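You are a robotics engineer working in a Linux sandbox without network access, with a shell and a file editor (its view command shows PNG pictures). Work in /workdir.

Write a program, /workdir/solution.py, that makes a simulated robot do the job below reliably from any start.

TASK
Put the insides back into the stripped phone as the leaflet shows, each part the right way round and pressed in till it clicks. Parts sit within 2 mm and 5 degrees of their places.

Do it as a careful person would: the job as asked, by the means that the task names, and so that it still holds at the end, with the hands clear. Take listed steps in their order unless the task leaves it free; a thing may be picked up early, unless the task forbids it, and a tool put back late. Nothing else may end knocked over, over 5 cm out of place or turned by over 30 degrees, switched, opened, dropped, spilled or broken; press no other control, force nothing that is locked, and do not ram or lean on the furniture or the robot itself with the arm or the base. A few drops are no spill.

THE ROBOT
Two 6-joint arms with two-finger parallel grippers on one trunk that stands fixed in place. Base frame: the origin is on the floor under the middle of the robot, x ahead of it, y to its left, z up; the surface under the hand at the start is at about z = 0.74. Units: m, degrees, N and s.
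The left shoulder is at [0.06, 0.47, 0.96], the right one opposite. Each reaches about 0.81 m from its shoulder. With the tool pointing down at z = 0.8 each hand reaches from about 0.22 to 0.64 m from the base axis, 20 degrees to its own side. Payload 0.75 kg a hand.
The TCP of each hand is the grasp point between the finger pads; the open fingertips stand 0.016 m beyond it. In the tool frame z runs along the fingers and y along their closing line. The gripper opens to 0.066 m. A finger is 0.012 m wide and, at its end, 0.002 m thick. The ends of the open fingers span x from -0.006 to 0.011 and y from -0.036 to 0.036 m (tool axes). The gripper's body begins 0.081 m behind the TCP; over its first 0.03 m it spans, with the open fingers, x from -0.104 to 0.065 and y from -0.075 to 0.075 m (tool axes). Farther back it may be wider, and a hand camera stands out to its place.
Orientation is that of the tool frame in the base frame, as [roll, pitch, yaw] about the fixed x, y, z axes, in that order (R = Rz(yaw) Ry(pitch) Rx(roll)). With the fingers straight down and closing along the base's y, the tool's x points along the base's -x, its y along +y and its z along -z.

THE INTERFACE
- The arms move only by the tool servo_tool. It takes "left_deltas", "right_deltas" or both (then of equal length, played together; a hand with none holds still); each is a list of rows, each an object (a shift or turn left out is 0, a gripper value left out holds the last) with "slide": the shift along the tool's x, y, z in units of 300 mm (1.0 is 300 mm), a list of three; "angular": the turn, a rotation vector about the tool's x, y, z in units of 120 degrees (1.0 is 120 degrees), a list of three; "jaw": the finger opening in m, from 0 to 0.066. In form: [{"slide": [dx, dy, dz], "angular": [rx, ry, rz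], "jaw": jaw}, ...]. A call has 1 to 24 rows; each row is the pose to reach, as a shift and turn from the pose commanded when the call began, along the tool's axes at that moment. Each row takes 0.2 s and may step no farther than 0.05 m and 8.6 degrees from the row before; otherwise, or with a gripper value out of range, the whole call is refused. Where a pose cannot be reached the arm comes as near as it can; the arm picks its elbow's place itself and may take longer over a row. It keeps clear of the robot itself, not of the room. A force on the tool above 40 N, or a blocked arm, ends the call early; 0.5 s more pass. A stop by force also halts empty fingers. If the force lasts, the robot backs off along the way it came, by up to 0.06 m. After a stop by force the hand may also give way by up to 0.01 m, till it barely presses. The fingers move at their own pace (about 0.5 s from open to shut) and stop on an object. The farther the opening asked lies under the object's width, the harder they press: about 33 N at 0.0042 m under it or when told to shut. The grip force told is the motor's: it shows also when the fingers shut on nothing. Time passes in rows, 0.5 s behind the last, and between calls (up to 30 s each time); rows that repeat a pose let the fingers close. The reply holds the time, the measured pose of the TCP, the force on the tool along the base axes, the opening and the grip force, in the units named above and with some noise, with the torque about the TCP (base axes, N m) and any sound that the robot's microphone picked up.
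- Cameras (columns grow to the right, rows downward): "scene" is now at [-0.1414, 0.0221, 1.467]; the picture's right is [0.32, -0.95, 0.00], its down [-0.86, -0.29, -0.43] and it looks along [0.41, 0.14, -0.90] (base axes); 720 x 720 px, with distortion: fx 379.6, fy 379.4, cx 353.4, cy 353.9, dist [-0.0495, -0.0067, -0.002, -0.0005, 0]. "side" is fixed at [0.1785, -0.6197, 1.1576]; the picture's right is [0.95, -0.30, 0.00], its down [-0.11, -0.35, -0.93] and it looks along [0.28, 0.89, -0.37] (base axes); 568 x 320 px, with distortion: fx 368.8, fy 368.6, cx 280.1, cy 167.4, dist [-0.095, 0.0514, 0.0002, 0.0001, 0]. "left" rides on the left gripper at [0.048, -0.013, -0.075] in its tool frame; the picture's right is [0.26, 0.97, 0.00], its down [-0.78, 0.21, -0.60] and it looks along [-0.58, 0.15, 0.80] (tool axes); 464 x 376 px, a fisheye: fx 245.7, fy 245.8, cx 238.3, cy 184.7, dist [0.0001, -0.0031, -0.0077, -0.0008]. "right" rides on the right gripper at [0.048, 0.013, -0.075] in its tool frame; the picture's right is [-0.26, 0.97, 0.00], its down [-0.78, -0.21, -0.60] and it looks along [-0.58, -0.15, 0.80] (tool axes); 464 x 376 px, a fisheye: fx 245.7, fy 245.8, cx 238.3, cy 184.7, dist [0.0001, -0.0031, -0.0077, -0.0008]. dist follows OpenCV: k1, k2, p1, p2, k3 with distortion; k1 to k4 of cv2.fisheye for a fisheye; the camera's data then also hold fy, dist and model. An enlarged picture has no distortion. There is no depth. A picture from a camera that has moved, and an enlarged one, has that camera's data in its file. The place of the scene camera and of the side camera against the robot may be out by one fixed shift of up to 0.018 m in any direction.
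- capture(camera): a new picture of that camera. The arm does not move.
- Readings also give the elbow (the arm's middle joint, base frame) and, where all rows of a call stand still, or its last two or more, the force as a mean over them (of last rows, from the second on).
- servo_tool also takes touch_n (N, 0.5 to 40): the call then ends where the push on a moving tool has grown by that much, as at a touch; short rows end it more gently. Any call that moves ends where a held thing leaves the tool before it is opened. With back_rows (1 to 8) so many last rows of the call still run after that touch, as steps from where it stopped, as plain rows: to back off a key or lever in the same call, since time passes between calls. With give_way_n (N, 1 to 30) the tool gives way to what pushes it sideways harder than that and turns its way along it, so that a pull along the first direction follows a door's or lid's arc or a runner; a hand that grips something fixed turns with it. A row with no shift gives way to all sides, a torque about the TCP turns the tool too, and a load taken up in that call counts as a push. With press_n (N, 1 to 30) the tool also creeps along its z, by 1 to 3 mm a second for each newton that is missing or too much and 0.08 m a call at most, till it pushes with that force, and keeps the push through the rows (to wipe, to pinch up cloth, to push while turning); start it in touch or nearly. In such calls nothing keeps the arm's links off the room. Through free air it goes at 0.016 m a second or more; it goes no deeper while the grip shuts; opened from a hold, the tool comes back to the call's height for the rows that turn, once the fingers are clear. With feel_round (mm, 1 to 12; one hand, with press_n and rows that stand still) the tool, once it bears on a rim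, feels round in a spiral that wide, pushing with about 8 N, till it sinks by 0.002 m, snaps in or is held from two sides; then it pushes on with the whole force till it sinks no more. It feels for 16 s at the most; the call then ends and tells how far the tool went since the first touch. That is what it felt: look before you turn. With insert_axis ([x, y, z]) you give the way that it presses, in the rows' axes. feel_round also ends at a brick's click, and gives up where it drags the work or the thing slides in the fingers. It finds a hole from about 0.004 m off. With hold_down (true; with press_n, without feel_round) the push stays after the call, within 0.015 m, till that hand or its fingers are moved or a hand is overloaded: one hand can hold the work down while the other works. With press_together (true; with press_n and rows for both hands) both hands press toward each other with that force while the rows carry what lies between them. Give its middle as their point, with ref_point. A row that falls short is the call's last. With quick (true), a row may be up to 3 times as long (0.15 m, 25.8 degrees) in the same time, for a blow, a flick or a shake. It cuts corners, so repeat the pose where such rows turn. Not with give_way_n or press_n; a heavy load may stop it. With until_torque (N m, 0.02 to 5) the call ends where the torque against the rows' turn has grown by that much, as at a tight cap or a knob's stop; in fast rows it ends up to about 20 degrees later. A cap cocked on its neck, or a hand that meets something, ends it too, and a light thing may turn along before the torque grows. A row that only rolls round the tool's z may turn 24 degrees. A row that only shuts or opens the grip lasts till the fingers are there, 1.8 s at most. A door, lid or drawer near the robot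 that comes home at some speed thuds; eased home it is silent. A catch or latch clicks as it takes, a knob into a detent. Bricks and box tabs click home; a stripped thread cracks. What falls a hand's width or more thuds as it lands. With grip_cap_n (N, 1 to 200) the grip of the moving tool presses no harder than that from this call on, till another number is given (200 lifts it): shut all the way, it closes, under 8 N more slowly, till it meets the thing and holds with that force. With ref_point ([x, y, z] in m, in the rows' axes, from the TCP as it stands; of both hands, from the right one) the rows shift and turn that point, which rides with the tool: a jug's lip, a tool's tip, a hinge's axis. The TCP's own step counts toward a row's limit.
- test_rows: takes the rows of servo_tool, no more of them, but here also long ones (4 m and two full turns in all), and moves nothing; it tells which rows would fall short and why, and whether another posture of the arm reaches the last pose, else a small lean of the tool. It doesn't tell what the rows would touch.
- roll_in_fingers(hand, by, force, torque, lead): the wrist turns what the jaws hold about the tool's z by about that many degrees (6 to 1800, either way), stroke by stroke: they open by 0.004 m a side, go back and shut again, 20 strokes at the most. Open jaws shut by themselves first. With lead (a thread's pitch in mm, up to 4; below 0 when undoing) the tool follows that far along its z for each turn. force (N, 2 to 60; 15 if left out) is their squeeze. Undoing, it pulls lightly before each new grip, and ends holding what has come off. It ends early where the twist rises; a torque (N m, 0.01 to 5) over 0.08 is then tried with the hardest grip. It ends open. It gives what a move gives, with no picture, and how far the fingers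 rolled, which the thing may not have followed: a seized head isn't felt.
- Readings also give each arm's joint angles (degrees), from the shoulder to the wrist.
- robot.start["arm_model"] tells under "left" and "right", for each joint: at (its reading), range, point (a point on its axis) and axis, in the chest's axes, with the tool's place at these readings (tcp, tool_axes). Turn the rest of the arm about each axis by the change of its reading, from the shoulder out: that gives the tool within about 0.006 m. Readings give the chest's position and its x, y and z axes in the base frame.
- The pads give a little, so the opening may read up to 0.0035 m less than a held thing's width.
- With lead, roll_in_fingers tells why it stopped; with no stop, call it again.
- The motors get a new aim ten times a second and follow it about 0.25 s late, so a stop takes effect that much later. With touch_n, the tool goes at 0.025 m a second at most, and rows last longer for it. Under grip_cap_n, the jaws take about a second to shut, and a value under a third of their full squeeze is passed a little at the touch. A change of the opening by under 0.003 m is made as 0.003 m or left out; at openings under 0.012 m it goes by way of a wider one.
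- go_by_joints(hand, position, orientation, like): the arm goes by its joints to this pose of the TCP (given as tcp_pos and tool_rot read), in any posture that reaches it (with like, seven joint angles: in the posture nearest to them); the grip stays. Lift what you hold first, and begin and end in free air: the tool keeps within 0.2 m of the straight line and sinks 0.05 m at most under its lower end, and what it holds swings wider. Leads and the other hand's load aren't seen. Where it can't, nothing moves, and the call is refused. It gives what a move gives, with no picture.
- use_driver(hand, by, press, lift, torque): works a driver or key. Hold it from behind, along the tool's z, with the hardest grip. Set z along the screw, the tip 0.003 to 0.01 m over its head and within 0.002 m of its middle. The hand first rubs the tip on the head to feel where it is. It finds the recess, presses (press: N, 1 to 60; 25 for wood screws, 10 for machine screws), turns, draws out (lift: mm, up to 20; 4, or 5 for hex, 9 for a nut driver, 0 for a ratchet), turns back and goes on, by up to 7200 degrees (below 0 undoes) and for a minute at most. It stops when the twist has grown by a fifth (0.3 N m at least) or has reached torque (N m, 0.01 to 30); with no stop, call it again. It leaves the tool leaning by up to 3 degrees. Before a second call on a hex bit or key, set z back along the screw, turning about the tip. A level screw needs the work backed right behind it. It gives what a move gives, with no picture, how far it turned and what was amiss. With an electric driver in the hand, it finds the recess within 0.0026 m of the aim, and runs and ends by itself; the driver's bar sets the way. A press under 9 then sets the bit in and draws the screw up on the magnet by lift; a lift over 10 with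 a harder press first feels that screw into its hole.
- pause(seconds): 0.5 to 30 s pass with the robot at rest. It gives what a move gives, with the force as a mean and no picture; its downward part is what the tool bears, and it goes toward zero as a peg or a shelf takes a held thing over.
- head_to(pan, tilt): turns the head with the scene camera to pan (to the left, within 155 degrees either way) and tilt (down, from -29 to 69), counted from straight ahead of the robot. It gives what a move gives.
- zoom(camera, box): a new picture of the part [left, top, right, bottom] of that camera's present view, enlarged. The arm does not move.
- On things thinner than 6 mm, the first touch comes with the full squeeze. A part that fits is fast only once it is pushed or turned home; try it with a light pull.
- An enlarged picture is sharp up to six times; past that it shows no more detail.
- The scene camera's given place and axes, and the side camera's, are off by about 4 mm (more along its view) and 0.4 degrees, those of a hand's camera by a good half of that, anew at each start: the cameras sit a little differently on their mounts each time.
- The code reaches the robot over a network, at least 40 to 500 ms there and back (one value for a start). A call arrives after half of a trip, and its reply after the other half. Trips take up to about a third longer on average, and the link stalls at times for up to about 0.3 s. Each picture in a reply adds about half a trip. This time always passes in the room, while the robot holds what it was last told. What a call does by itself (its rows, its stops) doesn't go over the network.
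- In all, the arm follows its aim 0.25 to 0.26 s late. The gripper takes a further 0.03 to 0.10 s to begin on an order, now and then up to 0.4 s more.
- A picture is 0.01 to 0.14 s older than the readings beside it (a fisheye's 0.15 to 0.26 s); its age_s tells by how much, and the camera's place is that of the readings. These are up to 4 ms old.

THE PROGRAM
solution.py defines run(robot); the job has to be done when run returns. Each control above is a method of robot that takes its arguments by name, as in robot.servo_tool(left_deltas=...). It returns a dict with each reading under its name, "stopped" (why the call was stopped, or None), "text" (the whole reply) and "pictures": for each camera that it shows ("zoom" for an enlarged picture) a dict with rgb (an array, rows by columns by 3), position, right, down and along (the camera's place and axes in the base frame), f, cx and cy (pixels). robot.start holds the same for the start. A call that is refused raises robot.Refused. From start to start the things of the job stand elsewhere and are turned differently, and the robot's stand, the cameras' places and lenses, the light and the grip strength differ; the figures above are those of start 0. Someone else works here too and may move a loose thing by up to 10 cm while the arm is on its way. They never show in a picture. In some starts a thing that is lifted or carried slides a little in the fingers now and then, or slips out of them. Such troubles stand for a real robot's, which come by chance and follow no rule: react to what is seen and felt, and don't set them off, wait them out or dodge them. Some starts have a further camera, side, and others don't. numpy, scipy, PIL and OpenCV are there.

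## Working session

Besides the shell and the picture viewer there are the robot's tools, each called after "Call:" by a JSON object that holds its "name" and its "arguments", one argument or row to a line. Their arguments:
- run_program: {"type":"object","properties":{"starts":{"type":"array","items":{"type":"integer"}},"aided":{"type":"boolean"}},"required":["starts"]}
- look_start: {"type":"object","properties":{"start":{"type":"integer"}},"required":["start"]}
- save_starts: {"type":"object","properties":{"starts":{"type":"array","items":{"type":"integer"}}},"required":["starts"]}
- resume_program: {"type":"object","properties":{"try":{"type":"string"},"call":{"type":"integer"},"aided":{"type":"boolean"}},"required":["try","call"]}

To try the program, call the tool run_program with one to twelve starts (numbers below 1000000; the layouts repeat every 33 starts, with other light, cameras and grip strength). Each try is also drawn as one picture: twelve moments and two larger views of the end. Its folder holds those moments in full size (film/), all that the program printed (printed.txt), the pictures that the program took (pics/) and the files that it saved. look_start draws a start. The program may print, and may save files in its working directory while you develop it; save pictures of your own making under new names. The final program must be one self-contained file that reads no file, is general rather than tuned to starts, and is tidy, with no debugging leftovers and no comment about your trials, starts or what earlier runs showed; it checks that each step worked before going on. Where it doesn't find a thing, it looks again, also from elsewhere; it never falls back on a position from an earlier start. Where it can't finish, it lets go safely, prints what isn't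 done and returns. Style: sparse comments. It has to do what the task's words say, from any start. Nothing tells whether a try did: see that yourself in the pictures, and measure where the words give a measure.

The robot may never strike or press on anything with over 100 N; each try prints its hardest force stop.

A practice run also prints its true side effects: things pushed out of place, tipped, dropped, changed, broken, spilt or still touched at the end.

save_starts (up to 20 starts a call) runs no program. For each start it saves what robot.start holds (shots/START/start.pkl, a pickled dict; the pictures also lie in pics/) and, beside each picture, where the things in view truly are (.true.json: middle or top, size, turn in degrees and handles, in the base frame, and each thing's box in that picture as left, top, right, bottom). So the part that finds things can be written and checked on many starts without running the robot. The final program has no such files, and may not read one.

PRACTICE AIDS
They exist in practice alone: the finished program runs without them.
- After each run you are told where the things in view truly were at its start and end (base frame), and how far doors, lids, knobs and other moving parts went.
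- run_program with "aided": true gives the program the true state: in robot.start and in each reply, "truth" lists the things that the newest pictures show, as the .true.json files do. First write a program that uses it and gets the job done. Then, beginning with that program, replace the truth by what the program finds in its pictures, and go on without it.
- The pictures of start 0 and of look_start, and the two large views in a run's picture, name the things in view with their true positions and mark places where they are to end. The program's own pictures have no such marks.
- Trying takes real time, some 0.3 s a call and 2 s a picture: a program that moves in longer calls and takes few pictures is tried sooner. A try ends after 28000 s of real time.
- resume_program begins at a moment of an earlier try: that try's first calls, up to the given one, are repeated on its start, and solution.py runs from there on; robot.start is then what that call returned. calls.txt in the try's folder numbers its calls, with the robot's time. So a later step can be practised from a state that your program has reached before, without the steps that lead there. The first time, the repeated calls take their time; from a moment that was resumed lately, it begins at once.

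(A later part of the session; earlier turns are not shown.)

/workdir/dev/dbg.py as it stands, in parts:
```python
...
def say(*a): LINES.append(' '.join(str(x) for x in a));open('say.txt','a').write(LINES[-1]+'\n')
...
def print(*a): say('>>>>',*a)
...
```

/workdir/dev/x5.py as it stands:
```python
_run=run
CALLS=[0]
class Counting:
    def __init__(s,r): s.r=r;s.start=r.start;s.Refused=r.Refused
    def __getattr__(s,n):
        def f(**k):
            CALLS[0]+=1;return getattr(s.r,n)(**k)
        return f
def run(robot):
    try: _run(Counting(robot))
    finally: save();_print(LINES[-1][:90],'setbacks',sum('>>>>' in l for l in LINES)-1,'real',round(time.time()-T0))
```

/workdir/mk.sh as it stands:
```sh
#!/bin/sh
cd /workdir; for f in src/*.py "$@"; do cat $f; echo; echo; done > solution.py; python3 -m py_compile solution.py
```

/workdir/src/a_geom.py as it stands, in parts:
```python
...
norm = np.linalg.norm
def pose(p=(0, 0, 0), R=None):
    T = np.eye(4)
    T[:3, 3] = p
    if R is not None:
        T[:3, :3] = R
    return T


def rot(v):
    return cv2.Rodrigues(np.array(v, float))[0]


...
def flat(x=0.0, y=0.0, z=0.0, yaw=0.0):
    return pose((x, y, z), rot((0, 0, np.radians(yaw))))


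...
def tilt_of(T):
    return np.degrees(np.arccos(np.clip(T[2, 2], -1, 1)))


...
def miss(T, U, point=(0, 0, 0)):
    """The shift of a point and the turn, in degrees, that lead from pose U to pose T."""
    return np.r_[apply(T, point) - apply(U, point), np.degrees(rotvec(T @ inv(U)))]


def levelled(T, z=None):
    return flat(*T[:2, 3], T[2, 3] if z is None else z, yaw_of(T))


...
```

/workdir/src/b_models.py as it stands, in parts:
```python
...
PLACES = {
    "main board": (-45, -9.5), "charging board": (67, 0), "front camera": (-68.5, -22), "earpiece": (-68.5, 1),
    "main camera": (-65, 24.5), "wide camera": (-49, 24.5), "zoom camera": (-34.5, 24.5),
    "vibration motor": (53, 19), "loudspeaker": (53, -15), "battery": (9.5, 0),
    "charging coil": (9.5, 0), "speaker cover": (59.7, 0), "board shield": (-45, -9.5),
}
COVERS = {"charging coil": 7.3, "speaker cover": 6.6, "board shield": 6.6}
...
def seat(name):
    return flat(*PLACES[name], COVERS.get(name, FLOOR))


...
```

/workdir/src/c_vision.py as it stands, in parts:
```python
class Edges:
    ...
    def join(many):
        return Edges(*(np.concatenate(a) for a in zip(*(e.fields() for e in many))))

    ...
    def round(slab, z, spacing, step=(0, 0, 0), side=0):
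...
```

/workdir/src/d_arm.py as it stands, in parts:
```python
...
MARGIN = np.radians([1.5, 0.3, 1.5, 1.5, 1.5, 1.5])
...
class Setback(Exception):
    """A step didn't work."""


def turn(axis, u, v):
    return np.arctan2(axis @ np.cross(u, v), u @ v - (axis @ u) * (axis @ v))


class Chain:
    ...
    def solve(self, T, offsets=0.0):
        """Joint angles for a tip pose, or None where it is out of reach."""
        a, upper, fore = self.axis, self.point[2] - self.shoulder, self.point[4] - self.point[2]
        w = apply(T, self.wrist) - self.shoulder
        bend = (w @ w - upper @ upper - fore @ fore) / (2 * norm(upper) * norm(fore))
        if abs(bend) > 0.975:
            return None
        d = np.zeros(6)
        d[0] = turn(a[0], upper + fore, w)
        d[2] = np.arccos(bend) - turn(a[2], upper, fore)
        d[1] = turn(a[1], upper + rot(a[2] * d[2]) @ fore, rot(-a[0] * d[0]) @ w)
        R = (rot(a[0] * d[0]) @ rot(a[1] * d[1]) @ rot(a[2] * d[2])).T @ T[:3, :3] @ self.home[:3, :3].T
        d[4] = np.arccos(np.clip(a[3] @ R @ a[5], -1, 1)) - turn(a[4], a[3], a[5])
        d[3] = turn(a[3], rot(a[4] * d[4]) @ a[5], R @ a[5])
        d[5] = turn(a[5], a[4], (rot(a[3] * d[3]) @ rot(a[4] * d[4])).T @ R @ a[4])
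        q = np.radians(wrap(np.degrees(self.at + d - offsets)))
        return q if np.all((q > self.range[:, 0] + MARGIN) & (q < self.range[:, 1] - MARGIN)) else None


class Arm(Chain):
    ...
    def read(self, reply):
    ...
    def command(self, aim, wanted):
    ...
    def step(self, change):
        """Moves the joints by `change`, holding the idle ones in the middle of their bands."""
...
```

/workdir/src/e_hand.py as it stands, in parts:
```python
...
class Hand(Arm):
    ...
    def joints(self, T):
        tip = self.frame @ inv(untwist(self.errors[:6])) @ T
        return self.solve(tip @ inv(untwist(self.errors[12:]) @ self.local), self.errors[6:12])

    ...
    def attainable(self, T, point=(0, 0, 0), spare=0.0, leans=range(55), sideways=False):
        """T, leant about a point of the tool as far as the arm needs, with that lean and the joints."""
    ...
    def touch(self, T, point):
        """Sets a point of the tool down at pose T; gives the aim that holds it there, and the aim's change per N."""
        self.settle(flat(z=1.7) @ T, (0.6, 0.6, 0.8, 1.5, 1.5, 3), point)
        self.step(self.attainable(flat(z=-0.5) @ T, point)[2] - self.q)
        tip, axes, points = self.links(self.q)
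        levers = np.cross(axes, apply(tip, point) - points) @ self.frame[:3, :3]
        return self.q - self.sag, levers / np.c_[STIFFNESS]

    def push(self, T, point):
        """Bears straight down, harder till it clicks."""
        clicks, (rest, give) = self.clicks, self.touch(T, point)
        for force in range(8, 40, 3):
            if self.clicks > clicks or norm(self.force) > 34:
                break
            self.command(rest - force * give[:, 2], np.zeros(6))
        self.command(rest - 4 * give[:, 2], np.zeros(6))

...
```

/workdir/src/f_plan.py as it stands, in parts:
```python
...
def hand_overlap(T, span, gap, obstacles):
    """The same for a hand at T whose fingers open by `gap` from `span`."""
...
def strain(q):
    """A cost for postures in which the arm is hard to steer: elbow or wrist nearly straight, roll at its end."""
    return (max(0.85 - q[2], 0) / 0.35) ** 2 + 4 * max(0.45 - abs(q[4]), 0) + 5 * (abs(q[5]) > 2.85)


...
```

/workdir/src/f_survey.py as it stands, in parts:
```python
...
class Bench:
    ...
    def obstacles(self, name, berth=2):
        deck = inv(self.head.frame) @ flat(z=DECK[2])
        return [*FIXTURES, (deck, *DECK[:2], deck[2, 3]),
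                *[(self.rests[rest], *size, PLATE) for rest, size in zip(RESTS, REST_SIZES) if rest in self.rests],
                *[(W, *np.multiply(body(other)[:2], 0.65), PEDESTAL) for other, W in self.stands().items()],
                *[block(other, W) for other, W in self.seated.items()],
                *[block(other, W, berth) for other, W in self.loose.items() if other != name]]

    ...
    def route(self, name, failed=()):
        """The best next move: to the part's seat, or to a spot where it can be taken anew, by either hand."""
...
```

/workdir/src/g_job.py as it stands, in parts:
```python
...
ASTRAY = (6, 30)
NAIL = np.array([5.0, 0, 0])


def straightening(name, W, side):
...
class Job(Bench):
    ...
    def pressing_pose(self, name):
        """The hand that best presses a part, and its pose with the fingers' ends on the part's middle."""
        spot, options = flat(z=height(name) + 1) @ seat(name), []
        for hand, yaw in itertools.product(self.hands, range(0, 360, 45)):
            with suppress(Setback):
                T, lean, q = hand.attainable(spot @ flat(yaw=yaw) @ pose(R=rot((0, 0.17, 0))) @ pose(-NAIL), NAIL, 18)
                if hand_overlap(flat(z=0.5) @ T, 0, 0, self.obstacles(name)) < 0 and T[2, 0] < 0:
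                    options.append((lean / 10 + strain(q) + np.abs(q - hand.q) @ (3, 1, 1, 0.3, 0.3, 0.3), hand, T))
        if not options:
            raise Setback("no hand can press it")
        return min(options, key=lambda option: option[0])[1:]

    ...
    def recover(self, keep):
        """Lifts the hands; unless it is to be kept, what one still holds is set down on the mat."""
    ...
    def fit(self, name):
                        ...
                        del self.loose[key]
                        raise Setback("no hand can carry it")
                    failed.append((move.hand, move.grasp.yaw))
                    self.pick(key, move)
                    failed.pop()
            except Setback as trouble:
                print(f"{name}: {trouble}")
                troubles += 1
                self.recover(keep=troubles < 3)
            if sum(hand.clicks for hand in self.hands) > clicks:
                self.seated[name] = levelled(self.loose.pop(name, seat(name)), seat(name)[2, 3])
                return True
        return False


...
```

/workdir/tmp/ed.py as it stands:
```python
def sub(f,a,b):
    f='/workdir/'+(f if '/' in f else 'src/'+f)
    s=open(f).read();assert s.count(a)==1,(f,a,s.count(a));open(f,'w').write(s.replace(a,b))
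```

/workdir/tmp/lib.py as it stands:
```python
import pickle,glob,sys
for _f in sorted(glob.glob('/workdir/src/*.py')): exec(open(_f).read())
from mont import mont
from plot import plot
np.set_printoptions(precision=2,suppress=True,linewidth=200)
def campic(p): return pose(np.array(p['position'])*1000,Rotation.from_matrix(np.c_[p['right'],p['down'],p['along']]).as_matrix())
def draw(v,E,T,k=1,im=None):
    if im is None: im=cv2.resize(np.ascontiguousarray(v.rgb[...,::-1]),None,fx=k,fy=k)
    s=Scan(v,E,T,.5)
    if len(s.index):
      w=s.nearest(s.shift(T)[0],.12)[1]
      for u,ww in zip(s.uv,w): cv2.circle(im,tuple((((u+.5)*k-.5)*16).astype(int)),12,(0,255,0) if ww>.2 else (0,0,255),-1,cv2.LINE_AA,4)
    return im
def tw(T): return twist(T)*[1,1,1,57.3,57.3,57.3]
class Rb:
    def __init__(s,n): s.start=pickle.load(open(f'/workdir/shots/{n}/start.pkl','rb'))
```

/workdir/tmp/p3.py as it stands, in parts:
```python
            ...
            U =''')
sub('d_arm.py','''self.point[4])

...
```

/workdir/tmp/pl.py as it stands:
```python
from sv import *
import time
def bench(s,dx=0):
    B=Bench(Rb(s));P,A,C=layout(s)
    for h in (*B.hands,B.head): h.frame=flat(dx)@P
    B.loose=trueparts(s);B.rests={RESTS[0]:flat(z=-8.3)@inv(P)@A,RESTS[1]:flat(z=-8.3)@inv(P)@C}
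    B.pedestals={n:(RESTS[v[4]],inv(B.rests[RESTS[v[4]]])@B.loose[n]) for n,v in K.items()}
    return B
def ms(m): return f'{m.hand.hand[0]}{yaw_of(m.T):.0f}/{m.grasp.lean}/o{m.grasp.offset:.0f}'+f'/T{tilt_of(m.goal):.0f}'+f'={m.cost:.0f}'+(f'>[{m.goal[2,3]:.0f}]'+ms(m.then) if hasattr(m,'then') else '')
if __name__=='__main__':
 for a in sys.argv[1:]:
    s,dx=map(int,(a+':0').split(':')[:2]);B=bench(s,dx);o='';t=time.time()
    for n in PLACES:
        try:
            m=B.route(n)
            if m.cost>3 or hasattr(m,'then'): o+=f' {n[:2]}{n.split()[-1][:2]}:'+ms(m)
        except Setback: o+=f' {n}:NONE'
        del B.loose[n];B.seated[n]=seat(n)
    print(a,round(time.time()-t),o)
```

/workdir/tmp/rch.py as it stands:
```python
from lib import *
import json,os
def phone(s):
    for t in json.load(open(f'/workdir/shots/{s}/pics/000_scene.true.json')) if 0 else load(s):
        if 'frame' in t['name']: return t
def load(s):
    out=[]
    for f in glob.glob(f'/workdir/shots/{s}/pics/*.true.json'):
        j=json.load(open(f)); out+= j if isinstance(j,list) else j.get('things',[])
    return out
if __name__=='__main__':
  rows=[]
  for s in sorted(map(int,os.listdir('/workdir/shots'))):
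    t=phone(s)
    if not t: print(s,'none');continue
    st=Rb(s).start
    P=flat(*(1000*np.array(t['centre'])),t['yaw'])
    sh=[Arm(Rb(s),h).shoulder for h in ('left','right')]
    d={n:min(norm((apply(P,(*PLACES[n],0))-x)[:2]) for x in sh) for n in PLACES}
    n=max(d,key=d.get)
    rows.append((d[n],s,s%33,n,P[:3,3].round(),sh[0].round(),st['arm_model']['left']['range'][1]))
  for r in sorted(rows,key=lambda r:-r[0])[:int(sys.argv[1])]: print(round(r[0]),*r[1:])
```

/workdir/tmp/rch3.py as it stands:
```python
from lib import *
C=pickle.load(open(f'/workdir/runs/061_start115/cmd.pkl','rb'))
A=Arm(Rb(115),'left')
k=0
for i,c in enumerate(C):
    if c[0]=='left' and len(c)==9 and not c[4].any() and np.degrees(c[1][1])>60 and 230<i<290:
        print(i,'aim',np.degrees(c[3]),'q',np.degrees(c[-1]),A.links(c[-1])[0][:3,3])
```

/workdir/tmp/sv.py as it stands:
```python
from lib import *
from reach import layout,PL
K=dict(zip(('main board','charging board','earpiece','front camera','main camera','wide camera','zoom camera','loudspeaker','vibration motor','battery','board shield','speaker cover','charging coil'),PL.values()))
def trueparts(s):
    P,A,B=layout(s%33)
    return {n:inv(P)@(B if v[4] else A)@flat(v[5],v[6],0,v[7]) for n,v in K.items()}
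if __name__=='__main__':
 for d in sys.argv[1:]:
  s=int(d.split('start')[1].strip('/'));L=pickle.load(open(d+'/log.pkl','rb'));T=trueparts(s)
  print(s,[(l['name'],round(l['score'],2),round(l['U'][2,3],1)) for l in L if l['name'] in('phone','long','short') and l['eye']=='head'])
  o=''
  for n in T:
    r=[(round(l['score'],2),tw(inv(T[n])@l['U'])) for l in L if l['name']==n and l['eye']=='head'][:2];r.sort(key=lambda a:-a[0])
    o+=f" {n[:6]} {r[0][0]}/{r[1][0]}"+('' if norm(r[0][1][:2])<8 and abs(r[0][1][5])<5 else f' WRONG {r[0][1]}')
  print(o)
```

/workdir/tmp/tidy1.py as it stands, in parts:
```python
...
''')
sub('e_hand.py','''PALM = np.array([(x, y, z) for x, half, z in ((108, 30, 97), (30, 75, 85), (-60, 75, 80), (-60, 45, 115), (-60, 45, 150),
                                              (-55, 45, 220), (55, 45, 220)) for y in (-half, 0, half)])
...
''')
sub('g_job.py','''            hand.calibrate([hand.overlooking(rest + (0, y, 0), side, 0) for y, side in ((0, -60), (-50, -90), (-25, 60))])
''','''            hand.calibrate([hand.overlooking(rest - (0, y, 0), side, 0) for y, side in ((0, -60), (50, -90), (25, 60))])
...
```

```bash
cd /workdir/tmp && sed -i 's/230<i<290/200<i<236/;s/and not c\[4\].any() //' rch3.py && python3 rch3.py | cut -c1-140; cat reach.py | head -20
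```

```text
203 aim [  41.07   57.89   55.33  -33.81   14.02 -100.78] q [  41.25   61.17   55.31  -34.52   14.4  -100.12] [629.55  14.32 788.26]
204 aim [  41.4    57.63   55.41  -33.6    14.   -101.04] q [ 41.23  60.77  55.66 -34.81  13.89 -99.81] [629.76  13.44 791.98]
205 aim [  40.66   59.05   56.63  -32.86   11.54 -101.78] q [  40.89   60.76   56.71  -33.61   11.92 -100.91] [628.59  13.74 788.12]
206 aim [  40.86   59.18   56.28  -33.5    11.97 -100.96] q [  40.87   60.76   56.72  -33.99   11.89 -100.5 ] [628.91  14.04 788.24]
207 aim [  40.84   63.64   53.67  -33.86   11.97 -100.64] q [  40.88   63.8    54.41  -33.2    12.1  -101.41] [629.19  13.43 766.4 ]
208 aim [  40.86   62.22   53.99  -33.09   12.16 -101.46] q [  40.86   63.89   54.24  -31.6    12.08 -103.  ] [628.83  12.68 765.87]
209 aim [  40.62   62.24   53.82  -30.83   12.13 -103.79] q [  40.81   63.9    54.19  -30.8    12.09 -103.81] [628.92  12.75 765.85]
210 aim [  40.58   62.25   53.77  -30.03   12.14 -104.59] q [  40.81   63.9    54.19  -30.8    12.09 -103.81] [628.92  12.75 765.85]
211 aim [  40.53   62.23   53.77  -29.83   12.14 -104.82] q [  40.8    63.9    54.19  -30.8    12.08 -103.81] [629.02  12.85 765.85]
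212 aim [  40.49   62.21   53.77  -29.64   12.13 -105.03] q [  40.78   63.9    54.18  -30.67   12.08 -103.98] [629.12  12.95 765.85]
213 aim [  40.74   62.33   53.76  -30.56   12.13 -104.03] q [  40.78   63.87   54.23  -31.3    12.09 -103.21] [629.36  13.26 766.15]
214 aim [ 41.5   64.16  53.31 -41.17  12.94 -93.32] q [ 41.29  64.26  53.89 -40.    12.8  -94.5 ] [630.59  13.31 765.86]
215 aim [ 41.25  64.2   54.07 -39.73  13.29 -94.56] q [ 41.3   64.31  53.89 -40.48  13.1  -93.98] [630.6   14.41 764.73]
216 aim [ 41.25  64.77  54.29 -39.68  13.45 -94.56] q [ 40.96  64.28  54.02 -39.68  13.   -94.88] [632.47  17.56 763.99]
217 aim [ 41.25  65.34  54.52 -39.62  13.61 -94.56] q [ 40.96  64.26  54.05 -39.6   13.12 -94.7 ] [632.38  17.99 763.75]
218 aim [ 41.25  65.91  54.74 -39.57  13.78 -94.57] q [ 40.97  64.25  54.09 -39.6   13.22 -95.  ] [632.17  18.3  763.35]
219 aim [ 41.25  66.48  54.97 -39.51  13.94 -94.57] q [ 41.    64.28  54.1  -40.29  13.24 -93.99] [632.21  18.33 763.24]
220 aim [ 41.25  67.05  55.19 -39.45  14.11 -94.57] q [ 41.03  64.29  54.17 -41.1   13.2  -93.49] [632.22  18.43 763.08]
221 aim [ 41.25  67.62  55.42 -39.4   14.27 -94.57] q [ 40.92  64.25  54.17 -39.19  13.23 -95.29] [631.97  18.91 762.49]
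222 aim [ 41.25  68.19  55.64 -39.34  14.44 -94.58] q [ 40.99  64.25  54.26 -40.47  13.29 -94.07] [631.9   19.14 762.32]
223 aim [ 41.25  68.76  55.87 -39.28  14.6  -94.58] q [ 40.96  64.25  54.26 -39.92  13.3  -94.52] [631.78  19.24 762.09]
224 aim [ 41.25  69.33  56.09 -39.23  14.76 -94.58] q [ 40.95  64.25  54.29 -40.    13.22 -94.89] [631.79  19.19 762.02]
225 aim [ 41.25  63.44  53.77 -39.81  13.07 -94.55] q [ 40.96  64.23  54.16 -39.57  13.19 -94.67] [631.96  18.42 763.12]
226 aim [ 40.93  61.26  53.74 -39.46  13.24 -94.72] q [ 40.9   64.16  54.15 -38.19  13.19 -96.29] [631.82  18.37 763.4 ]
227 aim [  41.09   57.21   55.66  -33.55   15.27 -100.83] q [ 40.92  60.32  55.75 -34.38  14.73 -99.99] [632.32  18.25 794.79]
228 aim [ 41.5   60.45  54.83 -35.06  14.03 -99.6 ] q [  41.29   60.92   55.53  -34.31   14.56 -100.31] [628.91  14.57 789.24]
229 aim [ 41.51  57.73  55.51 -35.1   13.98 -99.55] q [  41.35   60.96   55.48  -34.73   14.37 -100.11] [628.8   13.43 789.81]
230 aim [ 41.51  57.47  55.59 -35.13  13.96 -99.52] q [ 41.38  60.67  55.61 -35.61  14.3  -98.91] [629.41  13.2  793.07]
231 aim [ 40.75  58.96  57.   -35.76  11.31 -98.97] q [ 40.94  60.63  56.79 -36.03  11.92 -98.53] [629.55  14.11 790.14]
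232 aim [ 41.16  58.75  56.96 -36.67  11.93 -97.74] q [ 40.95  60.62  57.07 -36.98  11.79 -97.48] [629.05  14.74 788.82]
233 aim [ 41.24  58.71  56.67 -36.65  12.2  -97.67] q [ 41.09  60.62  57.09 -36.53  11.88 -97.83] [627.63  13.62 788.18]
234 aim [ 40.81  59.    56.7  -36.36  11.36 -98.73] q [ 41.01  60.63  57.07 -37.01  11.57 -98.01] [628.54  13.45 789.18]
235 aim [ 40.99  58.65  57.11 -36.83  11.59 -98.17] q [ 41.01  60.63  57.15 -37.5   11.58 -97.6 ] [628.55  13.88 788.79]
from lay import *
exec(open('/workdir/src/a_geom.py').read())
PL={'mb':(-45,-9.5,34,46,0,36,0,0),'cb':(67,0,11,54,1,-48,35,0),'ear':(-68.5,1,9,22,0,-50,0,0),'front':(-68.5,-22,9,16,0,-14,0,0),'main':(-65,24.5,15,18,0,45,-80,0),'wide':(-49,24.5,13,18,0,-45,-80,0),'zoom':(-34.5,24.5,12,18,0,0,-80,90),'ls':(53,-15,13,34,1,-45,-45,0),'motor':(53,19,13,24,1,0,-45,90),'bat':(9.5,0,68,58,1,26,35,0),'shield':(-45,-9.5,32,44,0,36,80,0),'cover':(60,0,25,56,1,44,-45,0),'coil':(9.5,0,46,46,0,-34,80,0)}
def layout(s):
    t=truth(s);F=lambda n:flat(*(np.array(t[n]['centre'][:2])*1000),t[n]['foot_top_z'][0]*1000,t[n]['yaw'])
    return (F('stripped phone frame') if s!=28 else flat(420,120,766,-88)),F('main board')@flat(-36,0),F('phone battery')@flat(-26,-35)
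SH={'L':np.array([60,470,960.]),'R':np.array([60,-470,960.])}
def need(h,T,ax,off,lim):
    d=np.array([0,-1,0.]) if ax=='x' else np.array([-1. if h=='L' else 1,0,0])
    for t in range(0,90):
        w=apply(T,d*(off+218*np.sin(np.radians(t)))+[0,0,5+218*np.cos(np.radians(t))])
        if norm(w-SH[h])<lim: return t
    return 99
if __name__=='__main__':
  rows=[]
  for s in range(33):
    P,A,B=layout(s);o=f'{s:2d} {P[0,3]:.0f},{P[1,3]:3.0f}'
    for n in ('mb','zoom','bat','motor','cb'):
        x,y,w,l=PL[n][:4];T=P@flat(x,y)
        o+=f' |{n} {norm((T[:3,3]-SH["L"])[:2]):.0f} '+' '.join(f'{need(h,T,ax,(l if ax=="x" else w)/2-5,590):2d}' for h in 'LR' for ax in 'xy')
```

```bash
cd /workdir/tmp && sed -i 's/layout(s%33)/layout(s)/' sv.py && cat > pl2.py <<'EOF'
from pl import *
def job(s,dx=0):
    B=bench(s,dx);J=Job(Rb(s));J.__dict__.update(B.__dict__);return J
def ms(m): return f'{m.hand.hand[0]} yaw{m.grasp.yaw} lean{m.grasp.lean} sk{abs(np.degrees(np.arcsin(m.T[2,1]))):.0f} ti{norm(miss(m.goal,m.target)[3:]):.0f} off{m.grasp.offset:.0f} cost{m.cost:.1f}'
if __name__=='__main__':
 for a in sys.argv[1:]:
    s,dx=map(int,(a+':0').split(':')[:2]);B=job(s,dx);print('==',a)
    for n in PLACES:
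        o=''
        for _ in range(3):
            m=B.route(n)
            if not m: o+=' NONE';break
            o+=' | '+ms(m)
            if m.target[2,3]>0: break
            B.loose[n]=levelled(m.target,m.target[2,3]-1.5)
        try:
            h,T=B.pressing_pose(n);q=np.degrees(h.joints(T));o+=f' || press {h.hand[0]} tilt{tilt_of(T):.0f} q1 {q[1]:.1f} q4 {q[4]:.0f}'
        except Setback: o+=' || NOPRESS'
        if not m or m.cost>4 or 'NOP' in o or tilt_of(T)>40: print(n[:14],o)
        del B.loose[n];B.seated[n]=seat(n)
EOF
(python3 pl2.py 16 1046 > a.txt &  python3 pl2.py 27 127 > b.txt; wait); cat a.txt b.txt
```

```text
== 16
charging board  | r yaw270 lean40 sk0 ti16 off21 cost8.7 || press l tilt53 q1 64.4 q4 13
vibration moto  | r yaw270 lean25 sk0 ti0 off3 cost1.4 | l yaw270 lean40 sk0 ti25 off6 cost8.7 || NOPRESS
loudspeaker  | r yaw270 lean40 sk0 ti20 off11 cost7.8 || press r tilt53 q1 64.4 q4 13
battery  | r yaw0 lean20 sk0 ti0 off0 cost0.7 | l yaw180 lean40 sk0 ti10 off26 cost11.5 || press l tilt36 q1 62.3 q4 36
speaker cover  | r yaw270 lean35 sk0 ti20 off22 cost10.6 || press l tilt49 q1 64.0 q4 18
== 1046
charging board  | r yaw270 lean35 sk0 ti25 off21 cost9.9 || press l tilt41 q1 63.1 q4 29
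vibration moto  | r yaw270 lean35 sk0 ti0 off0 cost2.3 | l yaw270 lean40 sk0 ti10 off6 cost5.4 || press l tilt43 q1 63.6 q4 26
battery  | r yaw0 lean25 sk0 ti0 off0 cost1.3 | l yaw180 lean35 sk0 ti4 off26 cost6.9 || press l tilt28 q1 62.3 q4 47
speaker cover  | r yaw0 lean15 sk0 ti0 off3 cost0.2 | l yaw270 lean40 sk8 ti0 off22 cost8.5 || press l tilt39 q1 62.8 q4 32
== 27
charging board  | r yaw270 lean40 sk6 ti0 off10 cost4.4 | l yaw270 lean30 sk0 ti8 off10 cost5.6 || press l tilt36 q1 62.4 q4 35
vibration moto  | r yaw270 lean35 sk0 ti0 off0 cost2.3 | l yaw270 lean40 sk0 ti4 off6 cost4.1 || press l tilt38 q1 63.0 q4 33
== 127
charging board  | r yaw270 lean40 sk0 ti25 off21 cost10.5 || NOPRESS
wide camera  | l yaw270 lean40 sk0 ti0 off3 cost4.1 || press l tilt35 q1 62.8 q4 36
vibration moto  | r yaw270 lean40 sk0 ti0 off0 cost3.2 | l yaw270 lean40 sk8 ti30 off6 cost17.2 || NOPRESS
loudspeaker  | r yaw0 lean25 sk0 ti0 off0 cost1.1 | l yaw270 lean40 sk0 ti13 off11 cost6.3 || press l tilt48 q1 63.7 q4 19
battery  | r yaw0 lean30 sk0 ti0 off0 cost1.7 | l yaw180 lean30 sk0 ti20 off26 cost17.0 || press l tilt41 q1 63.4 q4 30
charging coil  | l yaw270 lean40 sk0 ti0 off17 cost4.4 || press l tilt41 q1 63.2 q4 30
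speaker cover  | r yaw270 lean35 sk0 ti30 off22 cost14.0 || NOPRESS
```

```bash
cd /workdir/tmp && cat > fc.py <<'EOF'
import glob,re,collections,sys,numpy as np
R=collections.defaultdict(list);S=[]
for d in sorted(sum((glob.glob(f'/workdir/runs/{p}*/say.txt') for p in sys.argv[1:]),[])):
    L=open(d).read().split('\n');n=None;k=0;drag=False;at=[]
    for l in L:
        if l.startswith('## PICK'): n=' '.join(l.split()[2:4])[:12]
        if 'DRAG' in l: drag=True
        if l.strip().startswith('F '):
            k+=1;at.append([float(x) for x in re.findall(r'-?\d+\.\d*',l.split('at')[1])])
        elif 'snap' in l:
            R[n].append(5+3*(k+1) if not drag else 0)
        elif 'DRAG' not in l and 'settle' not in l:
            if k and not drag: a=np.array(at);S.append((np.hypot(*a[:,:2].T).max().round(1),np.hypot(*a[0,:2]).round(1),k,n,d.split('/')[-2]))
            k=0;drag=False;at=[]
for n,v in R.items(): print(n,sorted(collections.Counter(v).items()))
S.sort(reverse=True);print(len(S),np.percentile([s[0] for s in S],[50,90,97]));print(*S[:8],sep='\n')
EOF
python3 fc.py 052 061
```

```text
main board [(17, 5), (20, 4), (23, 6), (26, 2), (29, 4), (56, 1)]
charging boa [(11, 6), (14, 5), (17, 4), (20, 4), (29, 1), (35, 1)]
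front camera [(11, 2), (14, 4), (17, 7), (20, 4), (23, 1), (26, 2)]
earpiece l [(0, 1), (11, 1), (14, 7), (17, 5), (20, 2), (23, 4)]
main camera [(11, 5), (14, 8), (17, 3), (20, 4)]
wide camera [(11, 6), (14, 3), (17, 9), (20, 1), (23, 1)]
zoom camera [(11, 5), (14, 7), (17, 2), (20, 6)]
vibration mo [(11, 5), (14, 7), (17, 5), (20, 1), (23, 1)]
loudspeaker  [(8, 1), (11, 3), (14, 9), (17, 2), (20, 4)]
battery r [(11, 2), (14, 1), (20, 3), (23, 2), (26, 1)]
charging coi [(14, 1), (17, 3), (20, 4), (23, 4), (26, 5), (29, 1), (32, 1)]
speaker cove [(17, 1), (20, 5), (23, 5), (26, 6), (32, 2)]
board shield [(14, 1), (20, 3), (23, 3), (26, 7), (29, 3), (35, 2)]
battery l [(11, 1), (14, 3), (17, 1), (23, 2), (26, 1), (29, 1), (35, 1)]
261 [1.  1.8 2.4]
(np.float64(6.6), np.float64(1.0), 13, 'charging boa', '061_start115')
(np.float64(2.9), np.float64(0.2), 4, 'vibration mo', '052_start85')
(np.float64(2.8), np.float64(0.6), 3, 'front camera', '061_start109')
(np.float64(2.8), np.float64(0.3), 12, 'charging boa', '052_start67')
(np.float64(2.6), np.float64(0.5), 4, 'earpiece l', '052_start67')
(np.float64(2.6), np.float64(0.2), 5, 'front camera', '061_start100')
(np.float64(2.5), np.float64(0.5), 6, 'front camera', '052_start70')
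(np.float64(2.4), np.float64(0.7), 9, 'charging boa', '052_start67')
```

```bash
cd /workdir/tmp && cat > ed2.py <<'EOF'
from ed import sub
sub('d_arm.py','''        return q if np.all((q > self.range[:, 0] + MARGIN) & (q < self.range[:, 1] - MARGIN)) else None
''','''        return q if self.allows(q) else None

    def allows(self, q):
        return np.all((q > self.range[:, 0] + MARGIN) & (q < self.range[:, 1] - MARGIN))
''')
sub('d_arm.py','''    """A step didn't work."""
''','''    """A step didn't work."""


class Impasse(Setback):
    """Trying again wouldn't help."""
''')
sub('e_hand.py','''        self.step(self.attainable(flat(z=-0.5) @ T, point)[2] - self.q)
''','''        shift = miss(flat(z=-0.5) @ T, self.place, point)[:3]
        self.step(self.attainable(pose(shift) @ self.place, point)[2] - self.q)
''')
sub('e_hand.py','''            if self.clicks > clicks or norm(self.force) > 34:
                break
            self.command(rest - force * give[:, 2], np.zeros(6))
''','''            aim, slid = rest - force * give[:, 2], norm(miss(T, self.place, point)[:2]) > 3.5
            if self.clicks > clicks or norm(self.force) > 34 or slid or not self.allows(aim):
                break
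            self.command(aim, np.zeros(6))
''')
sub('g_job.py','''NAIL = np.array([5.0, 0, 0])
''','''NAIL = np.array([5.0, 0, 0])
RESERVES = ((18, 0), (13, 1), (8, 3), (3, 6))  # reach in hand for pressing harder, and the cost of having no more
''')
sub('g_job.py','''        for hand, yaw in itertools.product(self.hands, range(0, 360, 45)):
            with suppress(Setback):
                T, lean, q = hand.attainable(spot @ flat(yaw=yaw) @ pose(R=rot((0, 0.17, 0))) @ pose(-NAIL), NAIL, 18)
                if hand_overlap(flat(z=0.5) @ T, 0, 0, self.obstacles(name)) < 0 and T[2, 0] < 0:
                    options.append((lean / 10 + strain(q) + np.abs(q - hand.q) @ (3, 1, 1, 0.3, 0.3, 0.3), hand, T))
        if not options:
            raise Setback("no hand can press it")
''','''        for hand, yaw, (spare, toll) in itertools.product(self.hands, range(0, 360, 45), RESERVES):
            with suppress(Setback):
                T = spot @ flat(yaw=yaw) @ pose(R=rot((0, 0.17, 0))) @ pose(-NAIL)
                T, lean, q = hand.attainable(T, NAIL, spare)
                way = np.abs(q - hand.q) @ (3, 1, 1, 0.3, 0.3, 0.3)
                if hand_overlap(flat(z=0.5) @ T, 0, 0, self.obstacles(name)) < 0 and T[2, 0] < 0:
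                    options.append((lean / 10 + strain(q) + way + toll * (1 + 2 * (name in COVERS)), hand, T))
        if not options:
            raise Impasse("no hand can press it")
''')
sub('g_job.py','''                self.recover(keep=troubles < 3)
''','''                if isinstance(trouble, Impasse):
                    break
                self.recover(keep=troubles < 3)
''')
EOF
python3 ed2.py; (python3 pl2.py 16 1046 > a.txt &  python3 pl2.py 27 127 > b.txt; wait); cat a.txt b.txt | sed 's/ |.*||//'
```

```text
== 16
charging board  press r tilt50 q1 65.5 q4 18
vibration moto  press l tilt49 q1 67.0 q4 20
loudspeaker  press r tilt53 q1 64.4 q4 13
battery  press l tilt36 q1 62.3 q4 36
speaker cover  press l tilt49 q1 64.0 q4 18
== 1046
charging board  press l tilt41 q1 63.1 q4 29
vibration moto  press l tilt43 q1 63.6 q4 26
battery  press l tilt28 q1 62.3 q4 47
speaker cover  press l tilt39 q1 62.8 q4 32
== 27
charging board  press l tilt36 q1 62.4 q4 35
vibration moto  press l tilt38 q1 63.0 q4 33
== 127
charging board  press l tilt52 q1 68.3 q4 17
wide camera  press l tilt35 q1 62.8 q4 36
vibration moto  NOPRESS
loudspeaker  press l tilt48 q1 63.7 q4 19
battery  press l tilt41 q1 63.4 q4 30
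charging coil  press l tilt41 q1 63.2 q4 30
speaker cover  press l tilt51 q1 67.0 q4 18
```

```bash
cd /workdir && awk 'length>120{print FILENAME":"FNR": "length}' src/*.py; ./mk.sh dev/dbg.py dev/x5.py
```

```text
(no output)
```

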